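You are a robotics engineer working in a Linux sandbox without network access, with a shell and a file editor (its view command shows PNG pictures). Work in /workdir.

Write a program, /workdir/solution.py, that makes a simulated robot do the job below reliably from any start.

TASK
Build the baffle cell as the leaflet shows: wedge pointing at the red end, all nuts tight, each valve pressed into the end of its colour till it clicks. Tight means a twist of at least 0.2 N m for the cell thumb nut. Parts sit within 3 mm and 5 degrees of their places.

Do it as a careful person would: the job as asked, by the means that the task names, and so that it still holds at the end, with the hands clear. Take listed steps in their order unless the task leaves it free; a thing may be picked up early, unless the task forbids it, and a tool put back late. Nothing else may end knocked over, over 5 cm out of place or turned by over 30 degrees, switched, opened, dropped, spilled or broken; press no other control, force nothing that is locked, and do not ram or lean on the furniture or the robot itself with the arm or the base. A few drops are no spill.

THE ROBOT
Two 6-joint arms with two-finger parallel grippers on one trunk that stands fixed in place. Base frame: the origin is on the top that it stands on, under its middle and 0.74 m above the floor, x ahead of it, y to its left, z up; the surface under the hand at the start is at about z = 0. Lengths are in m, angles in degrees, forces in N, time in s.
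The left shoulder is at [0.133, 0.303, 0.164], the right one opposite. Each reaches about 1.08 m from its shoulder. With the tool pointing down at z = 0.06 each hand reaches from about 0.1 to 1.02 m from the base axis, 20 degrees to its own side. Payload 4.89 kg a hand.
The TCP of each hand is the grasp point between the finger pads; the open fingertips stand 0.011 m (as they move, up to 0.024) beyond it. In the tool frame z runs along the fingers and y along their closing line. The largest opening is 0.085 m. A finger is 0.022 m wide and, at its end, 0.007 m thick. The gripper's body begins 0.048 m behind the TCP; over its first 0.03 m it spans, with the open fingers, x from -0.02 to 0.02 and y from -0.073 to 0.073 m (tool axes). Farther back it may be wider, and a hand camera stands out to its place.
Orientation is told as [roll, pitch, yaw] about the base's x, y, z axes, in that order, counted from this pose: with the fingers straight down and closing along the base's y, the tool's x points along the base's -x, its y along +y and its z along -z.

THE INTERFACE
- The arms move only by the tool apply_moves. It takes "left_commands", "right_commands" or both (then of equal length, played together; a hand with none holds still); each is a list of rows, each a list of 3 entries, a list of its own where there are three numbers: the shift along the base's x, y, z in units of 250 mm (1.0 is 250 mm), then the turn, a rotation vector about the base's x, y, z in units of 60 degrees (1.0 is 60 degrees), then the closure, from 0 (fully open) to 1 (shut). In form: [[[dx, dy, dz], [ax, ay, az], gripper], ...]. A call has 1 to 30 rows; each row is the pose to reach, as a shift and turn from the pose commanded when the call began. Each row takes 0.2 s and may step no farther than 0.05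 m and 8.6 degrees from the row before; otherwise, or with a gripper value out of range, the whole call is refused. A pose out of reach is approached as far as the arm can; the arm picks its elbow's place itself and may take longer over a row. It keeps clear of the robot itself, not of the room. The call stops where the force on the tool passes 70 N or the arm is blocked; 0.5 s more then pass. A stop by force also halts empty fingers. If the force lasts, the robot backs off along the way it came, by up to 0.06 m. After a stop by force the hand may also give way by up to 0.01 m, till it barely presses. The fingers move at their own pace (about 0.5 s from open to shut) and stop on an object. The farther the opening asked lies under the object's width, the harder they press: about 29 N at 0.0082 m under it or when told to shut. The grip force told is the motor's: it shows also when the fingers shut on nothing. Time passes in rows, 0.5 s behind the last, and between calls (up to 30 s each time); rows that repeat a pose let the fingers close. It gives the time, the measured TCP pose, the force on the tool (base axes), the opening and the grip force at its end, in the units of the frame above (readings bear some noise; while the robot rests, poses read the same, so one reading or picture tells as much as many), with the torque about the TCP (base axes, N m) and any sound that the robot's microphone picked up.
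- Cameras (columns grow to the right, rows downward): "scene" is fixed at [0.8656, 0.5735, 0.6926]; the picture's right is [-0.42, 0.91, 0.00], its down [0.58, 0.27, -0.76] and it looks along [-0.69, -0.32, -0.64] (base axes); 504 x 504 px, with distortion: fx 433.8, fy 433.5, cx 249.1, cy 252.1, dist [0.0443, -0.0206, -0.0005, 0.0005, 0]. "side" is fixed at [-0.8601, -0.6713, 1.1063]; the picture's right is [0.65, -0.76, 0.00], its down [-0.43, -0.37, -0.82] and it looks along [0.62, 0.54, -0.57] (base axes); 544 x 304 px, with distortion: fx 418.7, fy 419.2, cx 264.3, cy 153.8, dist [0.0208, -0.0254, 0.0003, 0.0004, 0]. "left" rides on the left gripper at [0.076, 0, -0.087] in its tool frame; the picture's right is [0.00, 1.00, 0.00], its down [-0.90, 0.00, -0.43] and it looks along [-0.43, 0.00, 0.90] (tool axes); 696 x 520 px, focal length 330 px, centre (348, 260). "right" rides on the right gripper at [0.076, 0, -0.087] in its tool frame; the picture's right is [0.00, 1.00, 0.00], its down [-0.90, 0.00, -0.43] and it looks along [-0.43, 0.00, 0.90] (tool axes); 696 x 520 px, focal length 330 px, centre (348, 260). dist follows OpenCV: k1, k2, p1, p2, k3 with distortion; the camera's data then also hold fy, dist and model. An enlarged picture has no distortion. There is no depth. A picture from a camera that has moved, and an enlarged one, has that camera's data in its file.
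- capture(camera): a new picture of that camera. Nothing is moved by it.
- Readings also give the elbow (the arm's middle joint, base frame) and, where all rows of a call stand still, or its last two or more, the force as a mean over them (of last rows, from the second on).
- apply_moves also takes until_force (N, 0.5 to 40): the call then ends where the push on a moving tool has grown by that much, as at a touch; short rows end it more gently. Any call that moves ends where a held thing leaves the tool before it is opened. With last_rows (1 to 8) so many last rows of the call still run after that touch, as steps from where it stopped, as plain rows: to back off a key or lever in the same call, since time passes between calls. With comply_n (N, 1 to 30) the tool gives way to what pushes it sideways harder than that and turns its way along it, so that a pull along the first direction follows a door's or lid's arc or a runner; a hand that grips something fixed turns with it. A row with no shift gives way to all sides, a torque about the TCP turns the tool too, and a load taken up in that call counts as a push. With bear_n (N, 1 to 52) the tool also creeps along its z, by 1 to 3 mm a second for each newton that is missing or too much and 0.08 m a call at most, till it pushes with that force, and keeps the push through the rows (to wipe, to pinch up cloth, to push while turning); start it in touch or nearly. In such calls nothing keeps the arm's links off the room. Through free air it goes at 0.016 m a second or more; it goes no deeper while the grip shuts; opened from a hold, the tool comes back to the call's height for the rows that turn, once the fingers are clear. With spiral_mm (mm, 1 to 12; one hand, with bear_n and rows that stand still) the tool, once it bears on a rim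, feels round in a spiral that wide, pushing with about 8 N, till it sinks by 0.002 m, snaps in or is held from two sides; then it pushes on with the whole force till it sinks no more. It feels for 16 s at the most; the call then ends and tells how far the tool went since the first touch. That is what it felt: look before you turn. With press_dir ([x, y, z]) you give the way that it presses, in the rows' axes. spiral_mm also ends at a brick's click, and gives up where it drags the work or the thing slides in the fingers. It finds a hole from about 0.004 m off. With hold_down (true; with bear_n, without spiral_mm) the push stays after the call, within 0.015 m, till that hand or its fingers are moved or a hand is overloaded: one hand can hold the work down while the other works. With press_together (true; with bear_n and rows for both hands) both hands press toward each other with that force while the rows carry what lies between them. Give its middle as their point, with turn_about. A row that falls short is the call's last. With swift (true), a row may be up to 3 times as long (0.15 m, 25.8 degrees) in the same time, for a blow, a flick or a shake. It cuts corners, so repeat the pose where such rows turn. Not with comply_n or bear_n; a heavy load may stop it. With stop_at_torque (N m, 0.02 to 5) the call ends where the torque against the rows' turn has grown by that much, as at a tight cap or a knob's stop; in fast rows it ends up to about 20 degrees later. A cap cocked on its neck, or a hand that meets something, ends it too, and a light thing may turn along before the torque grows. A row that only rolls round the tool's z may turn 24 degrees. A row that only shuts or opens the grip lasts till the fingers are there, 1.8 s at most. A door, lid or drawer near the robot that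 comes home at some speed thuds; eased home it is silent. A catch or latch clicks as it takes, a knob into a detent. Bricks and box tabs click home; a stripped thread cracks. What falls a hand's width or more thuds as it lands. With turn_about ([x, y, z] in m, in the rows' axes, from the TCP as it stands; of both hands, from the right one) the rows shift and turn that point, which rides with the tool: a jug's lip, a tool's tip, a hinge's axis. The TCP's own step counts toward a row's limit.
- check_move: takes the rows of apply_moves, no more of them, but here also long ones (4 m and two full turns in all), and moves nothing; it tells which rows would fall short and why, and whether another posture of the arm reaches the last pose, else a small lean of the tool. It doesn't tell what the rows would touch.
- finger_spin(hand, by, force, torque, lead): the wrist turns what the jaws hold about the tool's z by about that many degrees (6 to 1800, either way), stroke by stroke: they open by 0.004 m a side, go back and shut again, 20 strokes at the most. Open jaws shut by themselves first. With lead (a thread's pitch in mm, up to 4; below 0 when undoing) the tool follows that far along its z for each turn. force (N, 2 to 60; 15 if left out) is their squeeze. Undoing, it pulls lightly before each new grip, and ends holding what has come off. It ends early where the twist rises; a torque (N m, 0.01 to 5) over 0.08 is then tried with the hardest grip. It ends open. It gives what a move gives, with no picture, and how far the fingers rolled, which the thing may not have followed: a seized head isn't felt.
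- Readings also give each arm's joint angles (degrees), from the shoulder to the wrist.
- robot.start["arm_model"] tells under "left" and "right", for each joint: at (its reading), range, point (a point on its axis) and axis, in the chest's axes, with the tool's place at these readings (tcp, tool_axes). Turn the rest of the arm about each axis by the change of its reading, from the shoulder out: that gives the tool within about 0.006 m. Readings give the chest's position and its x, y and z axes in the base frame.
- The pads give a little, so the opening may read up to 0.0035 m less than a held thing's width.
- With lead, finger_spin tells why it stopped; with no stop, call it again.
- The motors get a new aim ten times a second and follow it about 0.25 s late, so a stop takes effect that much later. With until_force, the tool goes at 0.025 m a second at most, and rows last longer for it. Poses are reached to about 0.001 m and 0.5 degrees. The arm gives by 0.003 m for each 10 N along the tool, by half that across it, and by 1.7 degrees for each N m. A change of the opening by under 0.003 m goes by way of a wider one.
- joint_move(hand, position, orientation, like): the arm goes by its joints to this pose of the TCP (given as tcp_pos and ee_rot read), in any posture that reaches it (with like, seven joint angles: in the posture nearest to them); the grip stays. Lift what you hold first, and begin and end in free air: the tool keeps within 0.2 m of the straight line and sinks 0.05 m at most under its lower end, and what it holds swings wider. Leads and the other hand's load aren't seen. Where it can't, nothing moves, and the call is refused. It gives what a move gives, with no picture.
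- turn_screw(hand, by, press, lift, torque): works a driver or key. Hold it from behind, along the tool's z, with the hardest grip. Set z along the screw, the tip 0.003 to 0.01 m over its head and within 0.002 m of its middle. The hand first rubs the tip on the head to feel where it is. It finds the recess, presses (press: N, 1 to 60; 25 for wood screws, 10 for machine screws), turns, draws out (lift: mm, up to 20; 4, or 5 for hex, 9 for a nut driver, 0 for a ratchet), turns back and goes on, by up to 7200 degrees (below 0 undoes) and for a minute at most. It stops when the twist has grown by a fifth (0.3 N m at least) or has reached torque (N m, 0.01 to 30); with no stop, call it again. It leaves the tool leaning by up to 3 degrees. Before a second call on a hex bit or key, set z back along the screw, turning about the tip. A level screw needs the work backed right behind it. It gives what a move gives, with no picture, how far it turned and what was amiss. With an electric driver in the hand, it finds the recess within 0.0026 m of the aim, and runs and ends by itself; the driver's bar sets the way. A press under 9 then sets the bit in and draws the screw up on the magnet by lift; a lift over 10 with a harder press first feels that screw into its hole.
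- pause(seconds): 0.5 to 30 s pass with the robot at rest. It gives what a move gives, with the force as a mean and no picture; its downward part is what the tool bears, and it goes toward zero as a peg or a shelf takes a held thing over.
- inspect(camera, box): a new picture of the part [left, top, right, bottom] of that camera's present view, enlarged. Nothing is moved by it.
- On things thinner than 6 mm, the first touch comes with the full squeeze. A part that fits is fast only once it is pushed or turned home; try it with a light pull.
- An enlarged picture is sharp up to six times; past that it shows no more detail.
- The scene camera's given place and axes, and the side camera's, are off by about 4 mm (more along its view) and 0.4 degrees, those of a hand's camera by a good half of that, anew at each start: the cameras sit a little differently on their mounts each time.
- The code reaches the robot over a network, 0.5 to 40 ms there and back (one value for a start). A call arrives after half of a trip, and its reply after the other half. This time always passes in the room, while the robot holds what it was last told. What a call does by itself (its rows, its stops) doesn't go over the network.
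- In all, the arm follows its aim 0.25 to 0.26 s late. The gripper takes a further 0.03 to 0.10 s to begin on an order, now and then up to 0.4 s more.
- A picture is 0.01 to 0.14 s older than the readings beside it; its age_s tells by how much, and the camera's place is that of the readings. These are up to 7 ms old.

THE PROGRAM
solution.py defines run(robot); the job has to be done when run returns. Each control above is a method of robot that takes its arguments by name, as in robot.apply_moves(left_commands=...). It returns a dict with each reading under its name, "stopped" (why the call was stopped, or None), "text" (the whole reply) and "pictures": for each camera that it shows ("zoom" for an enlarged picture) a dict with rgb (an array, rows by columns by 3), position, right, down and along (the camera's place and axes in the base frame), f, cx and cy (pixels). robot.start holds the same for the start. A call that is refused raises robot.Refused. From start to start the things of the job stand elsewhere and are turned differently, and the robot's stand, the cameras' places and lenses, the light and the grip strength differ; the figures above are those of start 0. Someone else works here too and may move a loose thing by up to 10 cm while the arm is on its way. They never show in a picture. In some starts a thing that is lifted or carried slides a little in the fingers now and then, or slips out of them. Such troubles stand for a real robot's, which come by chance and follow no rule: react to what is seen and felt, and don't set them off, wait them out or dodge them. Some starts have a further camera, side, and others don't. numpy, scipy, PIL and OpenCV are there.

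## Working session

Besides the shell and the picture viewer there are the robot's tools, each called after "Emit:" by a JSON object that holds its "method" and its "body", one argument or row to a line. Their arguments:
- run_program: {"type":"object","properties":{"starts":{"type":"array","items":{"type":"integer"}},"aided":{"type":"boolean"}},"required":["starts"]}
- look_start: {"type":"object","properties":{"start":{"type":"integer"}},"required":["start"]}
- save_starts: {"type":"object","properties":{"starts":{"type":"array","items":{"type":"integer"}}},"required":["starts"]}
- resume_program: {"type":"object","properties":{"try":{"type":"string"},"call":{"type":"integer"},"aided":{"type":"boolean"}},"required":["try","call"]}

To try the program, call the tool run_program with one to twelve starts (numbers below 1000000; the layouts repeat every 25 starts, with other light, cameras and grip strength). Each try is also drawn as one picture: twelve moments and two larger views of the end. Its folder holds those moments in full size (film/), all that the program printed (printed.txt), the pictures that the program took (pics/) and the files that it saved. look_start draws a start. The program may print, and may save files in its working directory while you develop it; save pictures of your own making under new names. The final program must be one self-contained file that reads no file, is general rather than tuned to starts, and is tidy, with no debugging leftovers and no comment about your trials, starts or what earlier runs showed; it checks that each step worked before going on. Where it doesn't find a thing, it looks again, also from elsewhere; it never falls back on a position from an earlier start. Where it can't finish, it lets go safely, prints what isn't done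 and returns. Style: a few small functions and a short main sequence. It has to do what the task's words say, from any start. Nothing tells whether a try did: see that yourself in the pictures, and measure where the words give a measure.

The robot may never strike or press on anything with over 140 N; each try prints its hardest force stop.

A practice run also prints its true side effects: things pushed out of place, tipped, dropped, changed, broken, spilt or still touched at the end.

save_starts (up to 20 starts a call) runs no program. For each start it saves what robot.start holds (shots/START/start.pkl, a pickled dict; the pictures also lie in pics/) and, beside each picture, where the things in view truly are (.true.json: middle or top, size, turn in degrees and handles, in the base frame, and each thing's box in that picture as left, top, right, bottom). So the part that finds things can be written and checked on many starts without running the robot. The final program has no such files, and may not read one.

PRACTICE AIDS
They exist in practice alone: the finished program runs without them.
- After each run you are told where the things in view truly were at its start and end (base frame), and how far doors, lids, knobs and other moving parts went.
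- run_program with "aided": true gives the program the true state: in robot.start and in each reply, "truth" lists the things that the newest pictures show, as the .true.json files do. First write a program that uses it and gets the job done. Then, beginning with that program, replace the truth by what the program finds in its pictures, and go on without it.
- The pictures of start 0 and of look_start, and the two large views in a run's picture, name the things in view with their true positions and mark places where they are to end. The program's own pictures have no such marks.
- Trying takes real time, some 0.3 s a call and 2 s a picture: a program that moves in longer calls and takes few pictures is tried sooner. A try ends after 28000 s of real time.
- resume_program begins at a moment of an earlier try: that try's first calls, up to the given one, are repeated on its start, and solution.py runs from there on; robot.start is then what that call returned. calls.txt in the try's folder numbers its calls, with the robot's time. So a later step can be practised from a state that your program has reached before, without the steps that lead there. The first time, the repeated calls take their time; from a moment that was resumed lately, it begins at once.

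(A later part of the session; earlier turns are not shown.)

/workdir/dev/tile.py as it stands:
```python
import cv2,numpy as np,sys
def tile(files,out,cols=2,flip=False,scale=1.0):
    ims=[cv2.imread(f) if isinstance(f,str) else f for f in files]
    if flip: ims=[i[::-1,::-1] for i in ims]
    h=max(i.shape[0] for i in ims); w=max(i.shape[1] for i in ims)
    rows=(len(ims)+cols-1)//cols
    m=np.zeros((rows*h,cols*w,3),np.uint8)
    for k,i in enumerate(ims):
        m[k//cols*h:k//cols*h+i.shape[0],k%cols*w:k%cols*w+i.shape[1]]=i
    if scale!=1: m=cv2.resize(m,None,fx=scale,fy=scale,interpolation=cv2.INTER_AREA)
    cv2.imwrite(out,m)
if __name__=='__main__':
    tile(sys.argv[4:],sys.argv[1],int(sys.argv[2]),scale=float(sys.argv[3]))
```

```bash
cd /workdir; cat src/80_handling.py src/90_main.py; cat dev/h.py dev/vis.py
```

```text
# ---------------------------------------------------------------- taking and placing

def check_hold(arm):
    """The fingers must stand as far apart as one of the held thing's grips is wide."""
    kind = arm.held.kind
    if all(abs(arm.width - width * MM + 0.001) > 0.004 for _, _, width in kind.grips):
        raise Lost(f"the {kind.name} is not in the hand")


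def look_in_hand(arm):
    """Measure how the held thing sits in the fingers."""
    check_hold(arm)
    thing, shape = arm.held, arm.held.kind.shape
    thing.pose = arm.pose @ arm.load
    views = [arm.view_at(np.eye(4), arm.photograph(surroundings(thing, 0.008)).picture)]
    load = fit(shape, arm.load, views, (2, 1, 0.3, 0.3, 1, 2), 0.002)
    if gap(load, arm.load)[0] > 1.2 * MM or match(shape, load, views) < RECOGNISED + 0.1:
        load = fit(shape, arm.load, views, (6, 1, 6, 1, 10, 4), 0.008)
    if match(shape, load, views) < RECOGNISED:
        raise Setback(f"the {thing.kind.name} sits badly in the hand")
    arm.load, thing.pose = load, arm.pose @ load


def reach_round(bench, arm, thing, grip):
    """From close above a thing, bring the open fingers down on both sides of it."""
    confirm(bench, arm, thing)
    grasp = thing.pose @ grip
    arm.aim(moved(grasp, LIFT * UP))
    if arm.feel(grasp, 6):
        if gap(arm.pose, grasp)[0] > 0.003:
            raise Setback(f"the fingers met something beside the {thing.kind.name}")
        arm.follow([moved(arm.pose, MM * UP)])
    confirm(bench, arm, thing)


def take(bench, thing, transfer, way):
    arm = transfer.arm
    arm.follow(way)
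    reach_round(bench, arm, thing, transfer.grip)
    arm.set_opening(0)
    arm.held, arm.load = thing, inverse(arm.pose) @ thing.pose
    check_hold(arm)
    grasp = arm.meant
    if arm.feel(moved(grasp, LIFT * UP), 10):
        let_go(arm)
        raise Setback(f"the {thing.kind.name} does not come free")
    arm.follow([drawn_back(grasp)], step=0.015)
    check_hold(arm)


def holding_at(arm, pose, height=0.0):
    """The tool pose that puts the held thing a height over a pose."""
    return moved(pose, height * UP) @ inverse(arm.load)


def height_over(arm, pose):
    return (arm.pose @ arm.load)[2, 3] - pose[2, 3]


def let_go(arm):
    arm.ease()
    arm.held.pose, arm.held = arm.pose @ arm.load, None
    arm.set_opening(arm.width + PLAY / 2 + 0.001)
    arm.follow([moved(arm.pose, LIFT * UP), drawn_back(arm.pose)], step=0.015)


def set_down(bench, arm, pose):
    """Stand the held thing on the table."""
    bench.travel(arm, holding_at(arm, pose, HOVER))
    with suppress(Setback):
        look_in_hand(arm)
    arm.follow([holding_at(arm, pose, HOVER - 0.01)])
    if not arm.feel(holding_at(arm, pose, 0.006), 4):
        arm.feel(holding_at(arm, pose, -0.002), 3)
    let_go(arm)


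def put_aside(bench, arm):
    """Stand the held thing on the nearest free place that the hand gets to."""
    thing = arm.held
    thing.pose = arm.pose @ arm.load
    for pose in free_places(bench, thing):
        if (bench.clearance(arm, holding_at(arm, pose, 0.003), arm.width + PLAY / 2, [thing]) > 0.002
                and bench.route(arm, holding_at(arm, pose, HOVER), [holding_at(arm, pose)] * 2)):
            return set_down(bench, arm, pose)
    raise Setback(f"there is no place to put the {thing.kind.name} down")


def free_hands(bench):
    """After a setback: draw the hands up out of the work, and put down what they hold."""
    for arm in bench.arms:
        if arm.width < 0.004:
            arm.held = None
        if arm.pose[2, 3] < 0.13:
            arm.ease()
            if arm.feel(moved(arm.pose, (0.13 - arm.pose[2, 3]) * UP), 12) and arm.held:
                let_go(arm)
        if arm.held:
            put_aside(bench, arm)
# ---------------------------------------------------------------- the leaflet's steps

ATTEMPTS = 6
THREAD_PITCH, THREAD_LENGTH, TIGHT = 1.25, 7, 0.3  # mm, mm, N m


@dataclass(eq=False)
class Step:
    kind: Kind
    seat: np.ndarray          # the part's place in the cell's frame
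    entry: float              # how far over that it first meets the cell
    part: Thing = None


def leaflet_steps():
    """What goes where, in the leaflet's order. The nuts go on crosswise, as far as their thread begins."""
    nut_height = SLEEVE_TOP + THREAD_LENGTH
    rows = [(WEDGE, -52, 0, PLATE_TOP, KEY_TOP), (DIAMOND, 0, 0, PLATE_TOP, KEY_TOP), (BAR, 52, 0, PLATE_TOP, KEY_TOP),
            (STRIP, 0, 33, PLATE_TOP, STUD_TOP), (STRIP, 0, -33, PLATE_TOP, STUD_TOP), (WINDOW, 0, 0, 23, STUD_TOP),
            *[(NUT, *STUDS[i], nut_height, STUD_TOP) for i in (0, 3, 1, 2)],
            (RED_VALVE, -120.1, 0, 23, PORT_TOP), (BLUE_VALVE, 120.1, 0, 23, PORT_TOP)]
    return [Step(kind, shift(x * MM, y * MM, z * MM), (top - z) * MM) for kind, x, y, z, top in rows]


def fetch(bench, step):
    """Take up a part for a step, by way of a handier place if need be. Tells the arm and the part's seat."""
    parts = bench.loose(step.kind)
    if not parts:
        raise Lost(f"no {step.kind.name} is to be seen")
    goals = alike_poses(step.kind, bench.cell.pose @ step.seat)
    part = min(parts, key=lambda thing: gap(thing.pose, goals[0])[0])
    for _ in range(3):
        examine(bench, part)
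        plan = choose(bench, part, goals, step.kind.grips, LEANS)
        transfer, way = plan or choose_detour(bench, part, goals)
        take(bench, part, transfer, way)
        if plan:
            return transfer.arm, inverse(bench.cell.pose) @ transfer.goal
        set_down(bench, transfer.arm, transfer.goal)
    raise Setback(f"no hand can take the {step.kind.name} to its place")


def present(bench, arm, seat, entry):
    """Bring the held part to just over its entry, by a fresh look at it and at the cell. Tells its goal."""
    over = max(entry + 0.02, 0.04)
    bench.travel(arm, holding_at(arm, bench.cell.pose @ seat, over))
    try:
        confirm(bench, arm, bench.cell, (0.2, 0.2, 0, 0, 0, 0.05), 0.0015)
    except Lost:
        examine(bench, bench.cell, [arm])
        bench.travel(arm, holding_at(arm, bench.cell.pose @ seat, over))
    look_in_hand(arm)
    goal = bench.cell.pose @ seat
    arm.aim(holding_at(arm, goal, entry + 0.003))
    return goal


def lower(arm, goal, entry):
    """Lower the held part onto its goal, feeling round for the way in if it stops short. Tells if it is there."""
    arm.feel(holding_at(arm, goal, -0.002), 5)
    if height_over(arm, goal) > entry - 0.003:
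        arm.bear_down(8, spiral_mm=3)
    elif height_over(arm, goal) > 1.5 * MM:
        arm.bear_down(10)
    return height_over(arm, goal) < 2 * MM


def press_home(arm):
    """Press the held valve harder and harder until it clicks. Tells whether it did."""
    for force in (12, 19, 26, None):
        if "snap" in arm.sounds or "click" in arm.sounds:
            return True
        if force:
            arm.bear_down(force)
    return False


def insert(bench, arm, seat, entry):
    """Put the held part into its seat and let go of it."""
    kind = arm.held.kind
    for attempt in range(3):
        goal = present(bench, arm, seat, entry)
        arm.sounds = ""
        home = lower(arm, goal, entry)
        if kind in VALVES:
            home = height_over(arm, goal) < entry / 2 and press_home(arm)
        if home:
            arm.held.seat = seat
            return let_go(arm)
        arm.ease()
        arm.follow([moved(arm.pose, (entry + 0.02 - height_over(arm, goal)) * UP)], step=0.005, until_force=15)
        examine(bench, bench.cell, [arm])
    raise Setback(f"the {kind.name} does not go into its place")


def misfit(bench, part):
    """Measure the cell and a fitted part. Tells whether the part is out of its seat."""
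    examine(bench, bench.cell)
    examine(bench, part)
    offset, rotation = min((difference(pose, part.pose) for pose in alike_poses(part.kind, bench.cell.pose @ part.seat)),
                           key=lambda error: np.linalg.norm(error[1]))
    angle = tilt(part.pose) if part.kind is NUT else np.linalg.norm(rotation)
    return np.hypot(*offset[:2]) > 2.5 * MM or offset[2] > 2 * MM or angle > 4.5


def fit_part(bench, step):
    """Put a step's part in its place, unless it is there already, and see that it sits right."""
    if step.part is None:
        arm, seat = fetch(bench, step)
        part = arm.held
        try:
            insert(bench, arm, seat, step.entry)
        finally:
            step.part = part if part.seat is not None else None
    if misfit(bench, step.part):
        step.part.seat, step.part = None, None
        raise Setback(f"the {step.kind.name} does not sit right")


def tighten(bench, step):
    """Run a nut down its stud until it is tight, and see that it lies on the window."""
    nut = step.part
    examine(bench, nut)
    arm, grip = choose_spin(bench, nut)
    bench.park(bench.other(arm))
    arm.set_opening(0.027 + PLAY)
    bench.travel(arm, drawn_back(nut.pose @ grip))
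    reach_round(bench, arm, nut, grip)
    for _ in range(5):
        reply = arm.read(bench.robot.finger_spin(hand=arm.name, by=1080, force=15, torque=TIGHT, lead=THREAD_PITCH))
        if reply["stopped"]:
            break
    arm.closure = 1 - arm.width / FULL_OPENING
    arm.follow([moved(arm.pose, HOVER * UP)], step=0.015)
    nut.seat = moved(step.seat, -THREAD_LENGTH * MM * UP)
    if "torque asked" not in (reply["stopped"] or "") or misfit(bench, nut):
        raise Setback("a thumb nut is not tight")


def persist(bench, action, step):
    """Do an action. After a setback, free the hands, look everything over anew and try again."""
    for attempt in range(ATTEMPTS):
        try:
            if attempt or not bench.things:
                free_hands(bench)
                survey(bench, attempt)
            return action(bench, step)
        except (Setback, bench.robot.Refused) as setback:
            print(f"Setback: {setback}.")
    raise Setback(f"the {step.kind.name} could not be fitted")


def run(robot):
    bench, steps = Bench(robot), leaflet_steps()
    try:
        for arm in bench.arms:
            arm.follow([moved(arm.pose, (0.38 - arm.pose[2, 3]) * UP)])
        while steps:
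            persist(bench, fit_part, steps[0])
            if steps[0].kind is NUT:
                persist(bench, tighten, steps[0])
            steps.pop(0)
        print("The baffle cell is built.")
    except (Setback, robot.Refused) as setback:
        print(f"Stopped: {setback}. Not done: {', '.join(step.kind.name for step in steps)}.")
    with suppress(Setback, robot.Refused):
        free_hands(bench)
        for arm in bench.arms:
            bench.park(arm)
"""development harness: tracing and overlays"""
import vis,time,os,pickle,sys,builtins
from vis import *
STATE={'n':0,'out':'.','t':0,'calls':0}
LOG=[]
def note(*a):
    with open('log.txt','a') as f: builtins.print(f"[{STATE['t']:6.1f} #{STATE['calls']}]",*a,file=f)
def say(*a): note(*a); builtins.print(f"[{STATE['t']:.0f}]",*a,flush=True)
def mm(P): return (P[:3,3]*1000).round(1), difference(np.eye(4),P)[1].round(1)
def overlay(tag,shape,pose,views):
    STATE['n']+=1
    tile([draw(v,[(shape,pose)]) for v in views],f"{STATE['out']}/o{STATE['n']:03d}_{tag}.jpg",min(4,len(views)))
NAME={id(k.shape):k.name for k in vis.INVENTORY}
def pack(v):
    sc=[]
    for s,p in v.screens:
        sc.append((NAME.get(id(s)) or (s if isinstance(s,vis.Posture) else ('trunk' if s is vis.TRUNK else ('hand',round(2*(s.solids[0].corners[:,1].max()*-1000))))),p))
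    return cv2.imencode('.jpg',v.picture['rgb'],[1,97])[1],{k:x for k,x in v.picture.items() if k!='rgb'},v.pose,sc
def unpack(d):
    im,pic,pose,sc=d; S={k.name:k.shape for k in vis.INVENTORY}; S['trunk']=vis.TRUNK
    return vis.View({**pic,'rgb':cv2.imdecode(im,1)},pose,[(vis.Shape(vis.hand_shape(s[1]).solids[:-2]) if isinstance(s,tuple) else S[s] if isinstance(s,str) else s,p) for s,p in sc])
def load(f):
    d=pickle.load(open(f,'rb')); d['views']=[unpack(v) for v in d['views']]; d['kind']=[k for k in vis.INVENTORY if k.name==d['name']][0] if d['name'] else None; return d
def dump(tag,name,pose,guess,views):
    pickle.dump(dict(name=name,pose=pose,guess=guess,views=[pack(v) for v in views]),open(f"o{STATE['n']:03d}_{tag}.pkl",'wb'))
class Counting:
    def __init__(s,r): s._r=r; s.start=r.start; s.Refused=r.Refused
    def __getattr__(s,n):
        f=getattr(s._r,n)
        def call(**k):
            STATE['calls']+=1; r=f(**k); STATE['t']=r.get('time',STATE['t'])
            if n=='finger_spin': note('spin',r.get('fingers rolled'),r.get('strokes'),r['stopped'],r[k['hand']+'_tcp_pos'])
            for l in r['text'].split('\n'):
                if l.startswith('heard'): note(l)
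            return r
        return call
def trace(robot):
    g=vars(vis); STATE['t']=robot.start['time']; A=g['Arm']; g['print']=say
    m=g['match']
    def match(shape,pose,views):
        r=m(shape,pose,views); fr=sys._getframe(1); f=fr.f_code.co_name
        if f in('calibrate','examine','confirm','look_in_hand'):
            key=(f,id(views),pose.tobytes())
            if key!=STATE.get('key'):
                STATE['key']=key; L=fr.f_locals; name=NAME[id(shape)]; guess=L['arm'].load if f=='look_in_hand' else L['thing'].pose if 'thing' in L else pose
                overlay(f,shape,pose,views); d=difference(guess,pose)
                note(f"o{STATE['n']:03d}",f,name,L['arm'].name,round(r,2),*mm(pose),'moved',(d[0]/MM).round(1),d[1].round(1))
                if f!='calibrate' and (r<0.6 or 'valve' in name or f=='look_in_hand' or (f=='examine' and name!='cell base')): dump(f,name,pose,guess,views)
        return r
    g['match']=match
    pl=A.play
    def play(self,poses,**o):
        r=pl(self,poses,**o)
        if r or (o and o.get('until_force')!=12): note('play',o,r and r[15:70],'off',(difference(poses[-1],self.pose)[0]*1000).round(1),'F',self.reply[self.name+'_ft_force'],'w',self.width)
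        return r
    A.play=play
    def wrap(name,before=None,after=None):
        f=g[name]
        def w(*a,**k):
            if before: before(*a,**k)
            t0=time.process_time(); r=f(*a,**k)
            if after: after(r,time.process_time()-t0,*a,**k)
            return r
        g[name]=w
    def plan(r,dt,b,thing,goals,grips,leans):
        note('choose',thing.kind.name,r and (r[0].arm.name,round(r[0].merit,1),*mm(r[0].grip)),round(dt,1))
    wrap('choose',after=plan)
    wrap('choose_detour',before=lambda *a:say('detour',a[1].kind.name),after=lambda r,dt,*a:note('detour to',*mm(r[0].goal),round(dt,1)))
    wrap('lower',after=lambda r,dt,arm,goal,entry:note('lower',r,round(vis.height_over(arm,goal)/MM,1)))
    def persist(b,action,step): note('=====',action.__name__,step.kind.name); store(b,step)
    wrap('persist',before=persist)
    def mis(r,dt,b,p):
        e=min((difference(q,inverse(b.cell.pose)@p.pose) for q in vis.alike_poses(p.kind,p.seat)),key=lambda e:np.linalg.norm(e[1])); note('misfit',p.kind.name,r,(e[0]/MM).round(1),e[1].round(1))
    wrap('misfit',after=mis)
    def things(r,dt,b,table):
        STATE['n']+=1; dump('survey',None,None,None,table.views)
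        note(f"o{STATE['n']:03d} things",round(dt,1),[(t.kind.name,*(t.pose[:3,3]/MM).round().astype(int).tolist()) for t in b.things if t.seat is None])
    wrap('note_things',after=things)
    return Counting(robot)
def store(b,step):
    if b.things: pickle.dump(([(t.kind.name,t.pose,t.seat) for t in b.things],[(a.mount,a.bias,a.closure) for a in b.arms]),open(f"state{STATE['calls']:04d}.pkl",'wb'))
def restore(robot,file):
    st=dict(robot.start); pics=dict(st.get('pictures') or {})
    for n in ('left','right'):
        if n not in pics: pics[n]=robot.capture(camera=n)['pictures'][n]
    st['pictures']=pics; robot.start=st
    things,arms=pickle.load(open(f'/workdir/runs/{file}','rb'))
    b=vis.Bench(robot); K={k.name:k for k in vis.INVENTORY}
    b.things=[vis.Thing(K[n],p,s) for n,p,s in things]; b.cell=b.things[0]
    for a,(m,bi,c) in zip(b.arms,arms): a.mount,a.bias,a.closure,a.calibrated=m,bi,c,True; a.read(robot.start)
    steps=vis.leaflet_steps()
    for s in steps:
        for t in b.things:
            if t.kind is s.kind and t.seat is not None and gap(t.seat,s.seat)[0]<0.01: s.part=t
    return b,steps
import pickle,glob,json,sys,os
for f in sorted(glob.glob('/workdir/src/[1-9]*.py')): exec(compile(open(f).read(),f,'exec'))
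from tile import tile
np.set_printoptions(precision=3,suppress=True,linewidth=170)
def campose(p):
    T=np.eye(4); R=np.c_[p['right'],p['down'],p['along']]
    T[:3,:3]=Rotation.from_matrix(R).as_matrix(); T[:3,3]=p['position']; return T
def draw(view,items,im=None):
    im=np.ascontiguousarray(view.picture['rgb'][:,:,::-1]).copy() if im is None else im
    for shape,pose in items:
        s=silhouette(shape,pose,view); o,c=find_edges(view,*s,1.35*MM)
        for (u,v),ok in zip(view.pixels(s[0]),c*(abs(o)<0.45*MM)):
            cv2.circle(im,(int(round(u*8)),int(round(v*8))),10,(0,255,0) if ok>0.5 else (255,0,255),-1,cv2.LINE_AA,3)
    return im
def ortho(view,pose,z,hx,hy,res):
    xs=np.arange(-hx,hx,res)+res/2; ys=-(np.arange(-hy,hy,res)+res/2)
    X,Y=np.meshgrid(xs,ys); P=np.stack([X,Y,np.full(X.shape,z)],-1)*MM
    return np.clip(view.sample(apply(pose,P)),0,255).astype(np.uint8)[:,:,::-1].copy()
def joint(make,theta,pose,pics,mount,spread_pose,spread_mount,reach,tspread=3):
    """fit shape parameters, pose and mount"""
    keys=list(theta); drift=np.zeros(12+len(keys)); views=[View(p,None) for p in pics]
    for w in narrowing(reach)+[0.8*MM]*2:
        sh=make(**theta); D=[]
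        for k in keys:
            for e in (0.002,-0.002):
                s2=make(**{**theta,k:theta[k]+e})
                if s2.edges.shape==sh.edges.shape: break
            D.append((s2.edges[:,:3]-sh.edges[:,:3])/e/MM)
        R,O,W=[],[],[]
        for v in views:
            v.pose=campose(v.picture)@mount
            tones=sh.tones; sh.tones=np.arange(len(tones)); p,a,o,idx=silhouette(sh,pose,v); sh.tones=tones
            off,c=find_edges(v,p,a,o,tones[idx],w)
            b=inverse(v.pose)
            R.append(np.c_[twist_rows(p,o,pose[:3,3]),-twist_rows(apply(b,p),o@b[:3,:3].T,0),np.array([np.sum(d[idx]@pose[:3,:3].T*o,1) for d in D]).T.reshape(len(p),len(D))]); O.append(off/MM); W.append(c)
        R,O,W=np.vstack(R),np.concatenate(O),np.concatenate(W)
        ch=solve_robustly(R,O,W,np.r_[spread_pose,spread_mount,[tspread]*len(keys)],drift,w/MM/2); drift+=ch
        pose=moved(pose,ch[:3]*MM,ch[3:6]); mount=mount@moved(np.eye(4),ch[6:9]*MM,ch[9:12])
        theta={k:theta[k]+d for k,d in zip(keys,ch[12:])}
    print('mad',np.median(abs(O[W>.5])).round(3),'pose',pose[:3,3]*1000,difference(np.eye(4),pose)[1],'mount',mount[:3,3]*1000,difference(np.eye(4),mount)[1],'match',np.array([match(sh,pose,[v]) for v in views]).round(2))
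    print({k:round(float(v),2) for k,v in theta.items()})
    return theta,pose,mount,views
KINDS={'baffle cell base':CELL,'yellow wedge baffle':WEDGE,'green diamond baffle':DIAMOND,'orange bar baffle':BAR,'black spacer strip':STRIP,'clear cell window':WINDOW,'cell thumb nut':NUT,'red cell valve':RED_VALVE,'blue cell valve':BLUE_VALVE,'fitting stand':STAND,'leaflet':LEAFLET}
def true_things(things):
    out=[]
    for t in things:
        k=KINDS.get(t['name'])
        if k is None: continue
        P=shift(t['centre'][0],t['centre'][1],t['foot_top_z'][0])@turn(z=t['yaw'])
        if k is WEDGE: P=P@shift(0.0025)
        if k in(RED_VALVE,BLUE_VALVE): P=P@shift(0,-0.005)
        if k is LEAFLET:
            P=P@turn(z=90)
            if P[0,0]<0: P=P@turn(z=180)
            P=P@shift(-0.0965)
        th=Thing(k,P); th.true=t; out.append(th)
    return out
def layout(s):
    seen={}
    for f in glob.glob(f'/workdir/shots/{s%25}/pics/*.true.json'):
        for t in json.load(open(f))['things']: seen[(t['name'],tuple(t['centre']))]=t
    return list(seen.values())
class Fake:
    class Refused(Exception): pass
    def __init__(s,n): s.start=pickle.load(open(f'/workdir/shots/{n}/start.pkl','rb'))
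    def check_move(s,**k): return {'text':'ok'}
def survey_views(s):
    b=Bench(Fake(s%25)); V=[]
    for o in pickle.load(open(f'/workdir/dev/sv/{s}.pkl','rb')):
        arm=b.arms[o['name']=='right']; idle=b.other(arm); arm.pose=o['pose']; idle.pose=o['other']; arm.width=o['width']
        V.append(arm.view_at(arm.pose,o['pic'],[(a.posture(a.pose),np.eye(4)) for a in b.arms]+[(TRUNK,np.eye(4))]))
    return b,V
SV=sorted(int(os.path.basename(f)[:-4]) for f in glob.glob('/workdir/dev/sv/*.pkl'))
```

View /workdir/start0/pics/000_scene.png

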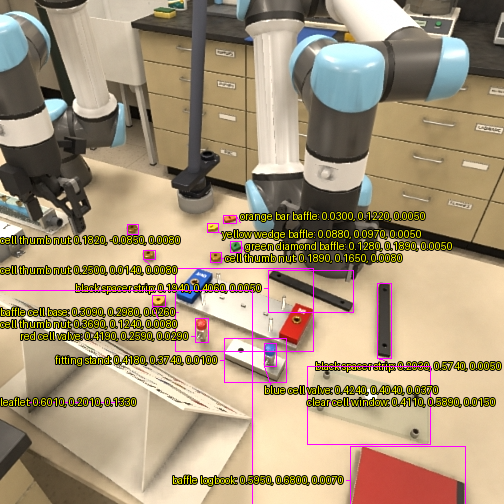

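```bash
cd /workdir; cut -c1-190 runs/019_start9/log.txt | head -150
```

```text
[   3.3 #2] ===== fit_part wedge baffle
[  52.2 #25] o001 things 12.8 [('cell base', 218, 48, 0), ('leaflet', 518, 96, 0), ('spacer strip', 254, 411, 0), ('spacer strip', 182, 252, 0), ('wedge baffle', 107, -204, 0), ('diamond baf
[  86.3 #42] o002 calibrate cell base left 0.92 [215.7  48.3   0. ] [-0.   0.  -8.7] moved [0. 0. 0.] [0. 0. 0.]
[ 119.8 #62] o003 calibrate cell base right 0.84 [215.1  48.7   0. ] [-0.   0.  -8.3] moved [0. 0. 0.] [0. 0. 0.]
[ 128.3 #68] o004 examine red valve right 0.6 [416.   -6.5  -0. ] [ -0.    0.  166.6] moved [-0.  -0.5 -4. ] [ -0.    0.  166.6]
[ 138.5 #74] o005 examine blue valve right 0.64 [355.2 148.6  -0. ] [-0.  -0.  67.8] moved [-0.8 -1.4 -4. ] [-0.  -0.  67.8]
[ 167.1 #83] o006 examine wedge baffle right 0.98 [ 107.1 -203.7    0. ] [-0.  -0.  68.1] moved [0.1 0.3 0. ] [ 0.  -0.  -6.9]
[ 179.9 #88] choose wedge baffle ('right', np.float64(9.7), array([10.2,  0. , 28. ]), array([  -0., -165.,   -0.])) 3.7
[ 184.4 #90] o007 confirm wedge baffle right 0.97 [ 106.9 -203.7    0. ] [ 0.  -0.  68.2] moved [-0.2 -0.  -0. ] [ 0.  -0.   0.1]
[ 192.6 #94] play {'until_force': 6} None off [ 0.6 -0.  -0.6] F [1.1, -0.2, -0.3] w 0.0382
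[ 192.6 #95] o008 confirm wedge baffle right 0.91 [ 106.9 -203.8    0. ] [ 0.  -0.  67.9] moved [ 0. -0. -0.] [-0.   0.  -0.3]
[ 196.0 #97] play {'until_force': 10} None off [-0.2 -0.1 -0.2] F [0.3, 0.4, -1.0] w 0.0259
[ 204.9 #101] o009 confirm cell base right 0.87 [215.1  48.8  -0. ] [-0.  -0.  -8.3] moved [-0.1  0.1 -0. ] [-0. -0. -0.]
[ 204.9 #102] o010 look_in_hand wedge baffle right 0.88 [ 2.9  0.2 29.7] [ -0.2 164.8  -0.2] moved [-0.1 -0.4  0. ] [ 0.  -0.  -0.2]
[ 212.2 #106] play {'until_force': 5} 6 (right hand): the force on the tool changed by as muc off [ 0.2 -0.3  1.7] F [-0.4, -0.3, 0.8] w 0.0259
[ 212.2 #106] lower True -0.3
[ 223.6 #115] o011 examine cell base right 0.5 [214.9  48.8  -0. ] [-0.  -0.  -8.2] moved [-0.1  0.  -0. ] [ 0. -0.  0.]
[ 230.6 #121] o012 examine wedge baffle right 0.97 [163.9  55.9  13.2] [-0.  -0.  -8.4] moved [ 0.4 -0.4  0.2] [ 0.   0.  -0.2]
[ 230.6 #121] misfit wedge baffle False [ 0.4 -0.3  0.2] [ 0.   0.  -0.2]
[ 230.6 #121] ===== fit_part diamond baffle
[ 238.5 #127] o013 examine diamond baffle right 0.76 [ 265.7 -124.1   -0. ] [ 0.  -0.  75.1] moved [-0.3  1.9 -0. ] [0.  0.  0.1]
[ 240.3 #129] choose diamond baffle ('right', np.float64(11.4), array([ 0. ,  0. , 26.1]), array([ 61.3, 169.3,   0. ])) 0.3
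[ 242.7 #131] o014 confirm diamond baffle right 0.93 [ 265.6 -124.1   -0. ] [ 0.   0.  75.1] moved [-0.1 -0.  -0. ] [-0.   0.  -0.1]
[ 250.8 #135] play {'until_force': 6} None off [ 0.3 -0.7 -0. ] F [-0.2, 0.3, 0.2] w 0.0354
[ 250.8 #136] o015 confirm diamond baffle right 0.98 [ 265.8 -124.    -0. ] [ 0.   0.  75.5] moved [ 0.2  0.1 -0. ] [-0.   0.   0.4]
[ 254.2 #138] play {'until_force': 10} None off [ 0.1 -0.2 -0.4] F [0.0, -0.3, -0.3] w 0.0234
[ 261.1 #142] o016 confirm cell base right 0.8 [215.2  48.8  -0. ] [-0.   0.  -8.3] moved [0.2 0.  0. ] [-0.  0. -0.]
[ 261.1 #143] o017 look_in_hand diamond baffle right 0.81 [-0.3  0.1 26.3] [ 61.8 169.    0.4] moved [-0.  -0.5  0. ] [-0.   0.1 -0. ]
[ 268.3 #147] play {'until_force': 5} 5 (right hand): the force on the tool changed by as muc off [ 0.1 -0.6  2.1] F [-0.1, -0.1, 0.1] w 0.0229
[ 268.3 #147] lower True 0.1
[ 280.4 #156] o018 examine cell base right 0.47 [215.1  48.5  -0. ] [-0.   0.  -8.2] moved [-0.  -0.4 -0. ] [-0.   0.   0.1]
[ 287.1 #162] o019 examine diamond baffle right 0.96 [215.4  48.3  12.5] [ -0.    0.  171.3] moved [ 0.3 -0.1 -0.5] [ 0.  -0.  -0.5]
[ 287.1 #162] misfit diamond baffle False [ 0.3 -0.1 -0.5] [ 0.  -0.  -0.5]
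[ 287.1 #162] ===== fit_part bar baffle
[ 294.5 #168] o020 examine bar baffle right 0.96 [ 232.2 -179.8    0. ] [  0.   0. 139.] moved [-0.8  0.2  0. ] [-0.  0.  4.]
[ 296.4 #170] choose bar baffle ('right', np.float64(11.0), array([ 0. ,  0. , 25.5]), array([180.,  -0.,   0.])) 0.5
[ 299.4 #172] o021 confirm bar baffle right 1.0 [ 232.4 -179.8    0. ] [  0.   0. 139.] moved [0.2 0.  0. ] [-0.  0.  0.]
[ 307.7 #176] play {'until_force': 6} None off [-0.2  0.2 -0.1] F [-0.1, 0.3, 0.0] w 0.0437
[ 307.7 #177] o022 confirm bar baffle right 1.0 [ 232.4 -179.6    0. ] [  0.   0. 139.] moved [-0.   0.2  0. ] [0.  0.  0.1]
[ 311.2 #179] play {'until_force': 10} None off [-0.2 -0.1  0. ] F [-0.4, 0.8, 0.5] w 0.0324
[ 316.4 #183] o023 confirm cell base right 0.6 [215.2  48.5  -0. ] [-0.   0.  -8.2] moved [ 0. -0.  0.] [-0. -0.  0.]
[ 316.4 #184] o024 look_in_hand bar baffle right 0.93 [-0.2  0.1 25.4] [-180.    -0.1   -0.2] moved [-0.1  0.1  0. ] [ 0. -0. -0.]
[ 323.8 #188] play {'until_force': 5} 6 (right hand): the force on the tool changed by as muc off [0.5 0.6 1.8] F [0.5, 0.1, -0.2] w 0.0324
[ 323.8 #188] lower True -0.2
[ 335.4 #197] o025 examine cell base right 0.51 [215.   48.7  -0. ] [-0.  -0.  -8.2] moved [-0.2  0.2  0. ] [ 0. -0. -0.]
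[ 342.6 #203] o026 examine bar baffle right 0.96 [266.7  41.6  13.2] [ -0.    0.  171.9] moved [0.3 0.3 0.2] [0.  0.  0.1]
[ 342.6 #203] misfit bar baffle False [0.3 0.3 0.2] [0.  0.  0.1]
[ 342.6 #203] ===== fit_part spacer strip
[ 350.7 #209] o027 examine spacer strip right 0.97 [180.6 253.1   0. ] [-0.   0.  94.4] moved [-1.4  1.1  0. ] [-0.  -0.   1.4]
[ 352.6 #211] choose spacer strip ('right', np.float64(7.9), array([-27. ,   0. ,  26.2]), array([  0., 180.,   0.])) 0.2
[ 355.2 #213] o028 confirm spacer strip right 0.91 [180.1 253.3  -0. ] [-0.   0.  94.4] moved [-0.4  0.2 -0. ] [-0. -0. -0.]
[ 363.5 #217] play {'until_force': 6} None off [ 0.2 -0.1 -0.3] F [0.4, -0.3, -0.5] w 0.0343
[ 363.5 #218] o029 confirm spacer strip right 0.95 [180.4 253.5  -0. ] [-0.   0.  94.4] moved [0.2 0.3 0. ] [-0. -0.  0.]
[ 367.0 #220] play {'until_force': 10} None off [ 0.1 -0.3 -0.5] F [-0.1, 0.1, -0.9] w 0.022
[ 375.6 #224] o030 confirm cell base right 0.74 [215.1  48.7  -0. ] [-0.   0.  -8.2] moved [ 0.1 -0.  -0. ] [ 0.  0. -0.]
[ 375.6 #225] o031 look_in_hand spacer strip right 0.82 [-27.5   0.1  25.8] [  0.1 179.9  -0. ] moved [-0.1 -0.3  0. ] [-0.  -0.1 -0.2]
[ 384.5 #229] play {'until_force': 5} 16 (right hand): the force on the tool changed by as mu off [0.5 0.5 2. ] F [-0.2, 0.0, 0.6] w 0.022
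[ 384.5 #229] lower True 0.1
[ 396.1 #238] o032 examine cell base right 0.46 [215.2  48.7  -0. ] [-0.   0.  -8.3] moved [ 0.1  0.  -0. ] [ 0.   0.  -0.1]
[ 403.2 #244] o033 examine spacer strip right 0.65 [220.8  81.8  12.3] [  0.    0.  171.8] moved [ 0.8  0.5 -0.7] [ 0.  -0.   0.1]
[ 403.2 #244] misfit spacer strip False [ 0.8  0.6 -0.7] [ 0.  -0.   0.1]
[ 403.2 #244] ===== fit_part spacer strip
[ 412.1 #250] o034 examine spacer strip right 0.93 [254.  410.9  -0. ] [-0.   0.  90.1] moved [-0.  -0.1 -0. ] [-0.  -0.   0.1]
[ 413.7 #252] choose spacer strip ('right', np.float64(5.3), array([-27. ,   0. ,  26.2]), array([  0., 180.,   0.])) 1.3
[ 416.8 #254] o035 confirm spacer strip right 0.9 [253.9 411.   -0. ] [-0.   0.  90.1] moved [-0.   0.1 -0. ] [-0. -0. -0.]
[ 424.6 #258] play {'until_force': 6} 7 (right hand): the force on the tool changed by as muc off [-0.2 -0.2  2.9] F [-0.4, 0.7, 1.4] w 0.0339
[ 426.2 #260] o036 confirm spacer strip right 0.96 [253.8 411.1  -0. ] [-0.   0.  90.1] moved [-0.1  0.1  0. ] [-0. -0. -0.]
[ 429.6 #262] play {'until_force': 10} None off [0.7 0.1 0. ] F [-0.2, 0.0, -0.7] w 0.0222
[ 440.3 #267] o037 confirm cell base right 0.66 [215.1  48.8  -0. ] [-0.   0.  -8.3] moved [-0.   0.1 -0. ] [-0.  0.  0.]
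[ 440.3 #268] o038 look_in_hand spacer strip right 0.81 [-27.3   0.1  30.2] [  -0.2 -180.    -0.2] moved [-0.1  0.  -0. ] [0.  0.1 0.1]
[ 449.2 #272] play {'until_force': 5} 16 (right hand): the force on the tool changed by as mu off [-0.4  0.5  2.2] F [-0.4, -0.1, 1.3] w 0.0222
[ 449.2 #272] lower True 0.2
[ 460.8 #281] o039 examine cell base right 0.5 [215.2  48.3  -0. ] [-0.   0.  -8.2] moved [ 0.1 -0.4 -0. ] [-0.   0.   0.1]
[ 467.7 #287] o040 examine spacer strip right 0.56 [210.8  16.7  12.4] [ -0.    0.  171.5] moved [ 0.3  1.  -0.6] [ 0.  -0.  -0.3]
[ 467.7 #287] misfit spacer strip False [ 0.2  1.1 -0.6] [ 0.  -0.  -0.3]
[ 467.7 #287] ===== fit_part window
[ 476.3 #293] o041 examine window right 0.91 [331.2 320.7  -0. ] [ 0.   0.  94.3] moved [-0.8 -0.3 -0. ] [0.  0.  1.3]
[ 479.4 #295] choose window ('right', np.float64(11.3), array([ 0. ,  0. , 37.2]), array([142.8, 109.6,   0. ])) 1.6
[ 484.1 #297] o042 confirm window right 1.0 [331.3 320.9  -0. ] [ 0.   0.  94.3] moved [ 0.1  0.2 -0. ] [-0.  0.  0.]
[ 492.2 #301] play {'until_force': 6} None off [-0.4 -0.5  0. ] F [0.5, 0.0, -0.8] w 0.034
[ 492.2 #302] o043 confirm window right 0.79 [331.4 320.9  -0. ] [ 0.   0.  94.3] moved [ 0.1  0.  -0. ] [-0.  0. -0.]
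[ 495.6 #304] play {'until_force': 10} None off [-0.3  0.2 -0.7] F [-0.5, 0.6, -2.4] w 0.0215
[ 504.8 #308] o044 confirm cell base right 0.49 [215.1  48.5  -0. ] [-0.   0.  -8.2] moved [-0.1  0.2 -0. ] [-0.  0. -0.]
[ 504.8 #309] o045 look_in_hand window right 0.66 [-0.2  0.2 37.6] [-142.8 -109.4   -0.4] moved [ 0.  -0.4  0. ] [ 0.1 -0.1  0.1]
[ 513.3 #313] play {'until_force': 5} 14 (right hand): the force on the tool changed by as mu off [0.2 0.  2. ] F [-0.4, 0.4, -2.2] w 0.0215
[ 513.3 #313] lower True 0.0
[ 524.7 #322] o046 examine cell base right 0.5 [215.3  48.8  -0. ] [-0.   0.  -8.3] moved [ 0.1  0.3 -0. ] [-0.   0.  -0.1]
[ 531.4 #328] o047 examine window right 0.68 [215.6  48.4  22.6] [  0.    0.  171.8] moved [ 0.4 -0.5 -0.4] [ 0. -0.  0.]
[ 531.4 #328] misfit window False [ 0.4 -0.4 -0.4] [ 0. -0.  0.]
[ 531.4 #328] ===== fit_part thumb nut
[ 538.6 #334] o048 examine thumb nut right 0.92 [177.1 -54.8   0. ] [-0. -0. -1.] moved [ 1.1 -0.8  0. ] [-0. -0. -1.]
[ 542.8 #336] choose thumb nut ('right', np.float64(11.8), array([ 0. ,  0. , 27.9]), array([  90. , -155.9,   -0. ])) 2.7
[ 547.2 #338] o049 confirm thumb nut right 1.0 [176.8 -54.6   0. ] [-0.  0. -1.] moved [-0.3  0.2 -0. ] [-0.  0.  0.]
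[ 555.5 #342] play {'until_force': 6} None off [ 0.6  0.  -0.5] F [-0.4, -0.2, 0.4] w 0.0388
[ 555.5 #343] o050 confirm thumb nut right 1.0 [176.7 -54.7   0. ] [-0.  0. -1.] moved [-0.1 -0.1 -0. ] [-0.   0.   0.1]
[ 558.9 #345] play {'until_force': 10} None off [-0.7 -0.6 -0.6] F [0.6, 0.3, -0.3] w 0.026
[ 563.1 #349] o051 confirm cell base right 0.64 [215.2  49.1  -0. ] [-0.   0.  -8.3] moved [-0.   0.2 -0. ] [-0.  0. -0.]
[ 563.1 #350] o052 look_in_hand thumb nut right 0.85 [ 0.3  0.3 27.3] [  90.2 -155.4   -0.3] moved [-0.1 -0.7  0.1] [-0.   0.2  0. ]
[ 570.4 #354] play {'until_force': 5} 6 (right hand): the force on the tool changed by as muc off [-0.3  0.2  2.1] F [-0.3, 0.6, -0.3] w 0.026
[ 570.4 #354] lower True 0.1
[ 581.8 #363] o053 examine cell base right 0.51 [215.3  48.5  -0. ] [-0.   0.  -8.3] moved [ 0.1 -0.5 -0. ] [-0.  0.  0.]
[ 589.3 #369] o054 examine thumb nut right 0.93 [133.2  27.3  42.5] [-0.   0.   6.3] moved [-0.2  0.2  0.5] [ 0.  -0.  -0.5]
[ 589.3 #369] misfit thumb nut False [-0.2  0.1  0.5] [ 0.  -0.  -0.5]
[ 589.3 #369] ===== tighten thumb nut
[ 595.8 #375] o055 examine thumb nut right 0.97 [133.4  27.4  42.1] [-0.  -0.   8.7] moved [ 0.2  0.2 -0.4] [-0.  -0.   2.5]
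[ 602.3 #379] o056 confirm thumb nut right 0.91 [133.3  27.6  42.1] [-0.  -0.   8.9] moved [-0.1  0.1 -0. ] [-0.   0.   0.1]
[ 610.4 #383] play {'until_force': 6} None off [-0.5 -0.3  0.6] F [0.6, 0.3, 0.0] w 0.0388
[ 610.4 #384] o057 confirm thumb nut right 0.94 [133.5  27.5  42.1] [-0.   0.   8.9] moved [ 0.2 -0.  -0. ] [-0.   0.   0.1]
[ 670.9 #385] spin 1050.0 7 None [0.1347, 0.0266, 0.0668]
[ 740.2 #386] spin 1080.0 7 None [0.1347, 0.0261, 0.0627]
[ 761.3 #387] spin 31.0 2 the twist at the wrist rose to the torque asked for [0.1345, 0.0254, 0.0626]
[ 772.0 #395] o058 examine cell base right 0.48 [215.2  47.1  -0. ] [-0.   0.  -7.6] moved [-0.2 -1.4 -0. ] [0.  0.  0.7]
[ 779.5 #401] o059 examine thumb nut right 0.96 [133.3  25.   35.4] [-0.   0.  -8.1] moved [-0.2  0.3  0.4] [ 0.  -0.  -0.5]
[ 779.5 #401] misfit thumb nut False [-0.2  0.2  0.4] [ 0.  -0.  -0.5]
[ 779.5 #401] ===== fit_part thumb nut
[ 788.0 #407] o060 examine thumb nut right 0.92 [ 333.4 -170.5   -0. ] [ 0.   0.  -2.8] moved [-1.6  0.5 -0. ] [ 0.   0.  -2.8]
[ 790.8 #409] choose thumb nut ('right', np.float64(11.8), array([ 0. ,  0. , 27.9]), array([  46.6, -173.9,   -0. ])) 1.5
[ 794.2 #411] o061 confirm thumb nut right 1.0 [ 333.5 -170.7   -0. ] [-0.   0.  -2.8] moved [ 0.  -0.2 -0. ] [-0.  0. -0.]
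[ 802.3 #415] play {'until_force': 6} None off [0.4 0.3 0.1] F [0.6, 0.5, -0.1] w 0.0391
[ 802.3 #416] o062 confirm thumb nut right 1.0 [ 333.5 -170.5   -0. ] [-0.   0.  -2.8] moved [ 0.   0.2 -0. ] [-0.  0.  0.]
[ 805.7 #418] play {'until_force': 10} None off [-0.1 -0.  -0.7] F [0.7, -0.6, -0.7] w 0.0267
[ 811.0 #422] o063 confirm cell base right 0.69 [215.1  47.2  -0. ] [-0.   0.  -7.6] moved [-0.1  0.  -0. ] [-0.  0.  0.]
[ 811.0 #423] o064 look_in_hand thumb nut right 0.77 [ 0.4  0.1 28.2] [  46.5 -173.6   -0.1] moved [-0.2 -0.1  0.1] [ 0.   0.2 -0. ]
[ 818.3 #427] play {'until_force': 5} 6 (right hand): the force on the tool changed by as muc off [-0.3 -0.1  2.5] F [0.6, 1.5, -2.8] w 0.0267
[ 818.3 #427] lower True 0.5
[ 830.2 #436] o065 examine cell base right 0.54 [214.7  47.1  -0. ] [-0.   0.  -7.8] moved [-0.4 -0.1 -0. ] [-0.   0.  -0.2]
[ 837.2 #442] o066 examine thumb nut right 0.93 [296.4  69.1  41.8] [-0.   0.  21.3] moved [-0.1 -0.  -0.2] [ 0.  -0.  -0.9]
[ 837.2 #442] misfit thumb nut False [-0.  -0.1 -0.2] [ 0.  -0.  -0.9]
[ 837.2 #442] ===== tighten thumb nut
[ 843.5 #448] o067 examine thumb nut right 0.94 [296.8  69.2  42.2] [-0.  -0.  20.9] moved [0.4 0.1 0.4] [-0.  -0.  -0.3]
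[ 849.5 #452] o068 confirm thumb nut right 1.0 [296.5  69.1  42.2] [-0.   0.  20.9] moved [-0.2 -0.2 -0. ] [-0.  0. -0.]
[ 857.6 #456] play {'until_force': 6} None off [0.6 0.2 1.5] F [-0.1, -0.1, -0.2] w 0.0386
[ 857.6 #457] o069 confirm thumb nut right 0.99 [297.   69.7  42.2] [-0.   0.  20.8] moved [ 0.4  0.6 -0. ] [-0.   0.  -0.1]
[ 918.0 #458] spin 1050.0 7 None [0.2981, 0.0697, 0.0679]
[ 986.7 #459] spin 1080.0 7 None [0.2984, 0.069, 0.0634]
[1007.1 #460] spin 31.0 2 the twist at the wrist rose to the torque asked for [0.2983, 0.0691, 0.0642]
[1017.8 #468] o070 examine cell base right 0.48 [214.7  45.9  -0. ] [-0.   0.  -8.1] moved [ 0.1 -1.2 -0. ] [-0.   0.  -0.2]
[1025.0 #474] o071 examine thumb nut right 0.94 [296.7  67.6  35. ] [ 0.   0.  -3.9] moved [ 0.1 -0.   0. ] [ 0.  -0.   4.1]
[1025.0 #474] misfit thumb nut False [0.1 0.  0. ] [ 0.  -0.   4.1]
[1025.0 #474] ===== fit_part thumb nut
[1033.5 #480] o072 examine thumb nut right 0.91 [ 467.4 -158.7   -0. ] [-0.  -0.   0.2] moved [-2.6  0.3 -0. ] [-0.  -0.   0.2]
[1037.3 #482] choose thumb nut ('right', np.float64(11.9), array([ 0. ,  0. , 27.9]), array([  23.5, -178.5,   -0. ])) 2.3
[1039.5 #484] o073 confirm thumb nut right 1.0 [ 467.4 -158.5   -0. ] [-0.  -0.   0.3] moved [ 0.   0.2 -0. ] [-0.  0.  0.]
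[1047.7 #488] play {'until_force': 6} None off [1.  0.5 0.2] F [0.5, 0.2, 0.0] w 0.0393
[1047.7 #489] o074 confirm thumb nut right 0.98 [ 467.4 -158.6   -0. ] [-0.   0.   0.3] moved [ 0. -0. -0.] [-0.  0. -0.]
[1051.1 #491] play {'until_force': 10} None off [-0.9 -0.3 -0.4] F [1.0, 0.1, -1.9] w 0.026
[1058.8 #495] o075 confirm cell base right 0.58 [214.9  46.1  -0. ] [-0.   0.  -8.1] moved [0.1 0.2 0. ] [-0.  0. -0.]
[1058.8 #496] o076 look_in_hand thumb nut right 0.81 [ 1.   0.1 28.5] [  23.  -178.1   -0.1] moved [-0.2  0.1  0.1] [ 0.   0.3 -0. ]
[1065.8 #500] play {'until_force': 5} 4 (right hand): the force on the tool changed by as muc off [0.4 0.4 8.9] F [-1.0, 0.6, -0.9] w 0.026
[1071.2 #501] play {'bear_n': 8, 'press_dir': [0, 0, -1], 'spiral_mm': 3} 4 (right hand): it sank and bears again, or is held fro off [-1.1 -0.4 -7. ] F [-0.9, -0.6, 0.9] w 0.026
```

```bash
cd /workdir; nproc; free -g; ls runs/019_start9 | head -30; ls runs/019_start9/pics | wc -l; du -sh runs; df -h . | tail -1
```

```text
2
               total        used        free      shared  buff/cache   available
Mem:               3           0           3           0           0           3
Swap:              0           0           0
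calls.txt
film
film.png
log.txt
o001_survey.pkl
o002_calibrate.jpg
o003_calibrate.jpg
o004_examine.jpg
o004_examine.pkl
o005_examine.jpg
o005_examine.pkl
o006_examine.jpg
o006_examine.pkl
o007_confirm.jpg
o008_confirm.jpg
o009_confirm.jpg
o010_look_in_hand.jpg
o010_look_in_hand.pkl
o011_examine.jpg
o011_examine.pkl
o012_examine.jpg
o012_examine.pkl
o013_examine.jpg
o013_examine.pkl
o014_confirm.jpg
o015_confirm.jpg
o016_confirm.jpg
o017_look_in_hand.jpg
o017_look_in_hand.pkl
o018_examine.jpg
438
577M	runs
/dev/vda        252G  2.3G   79G   3% /
```

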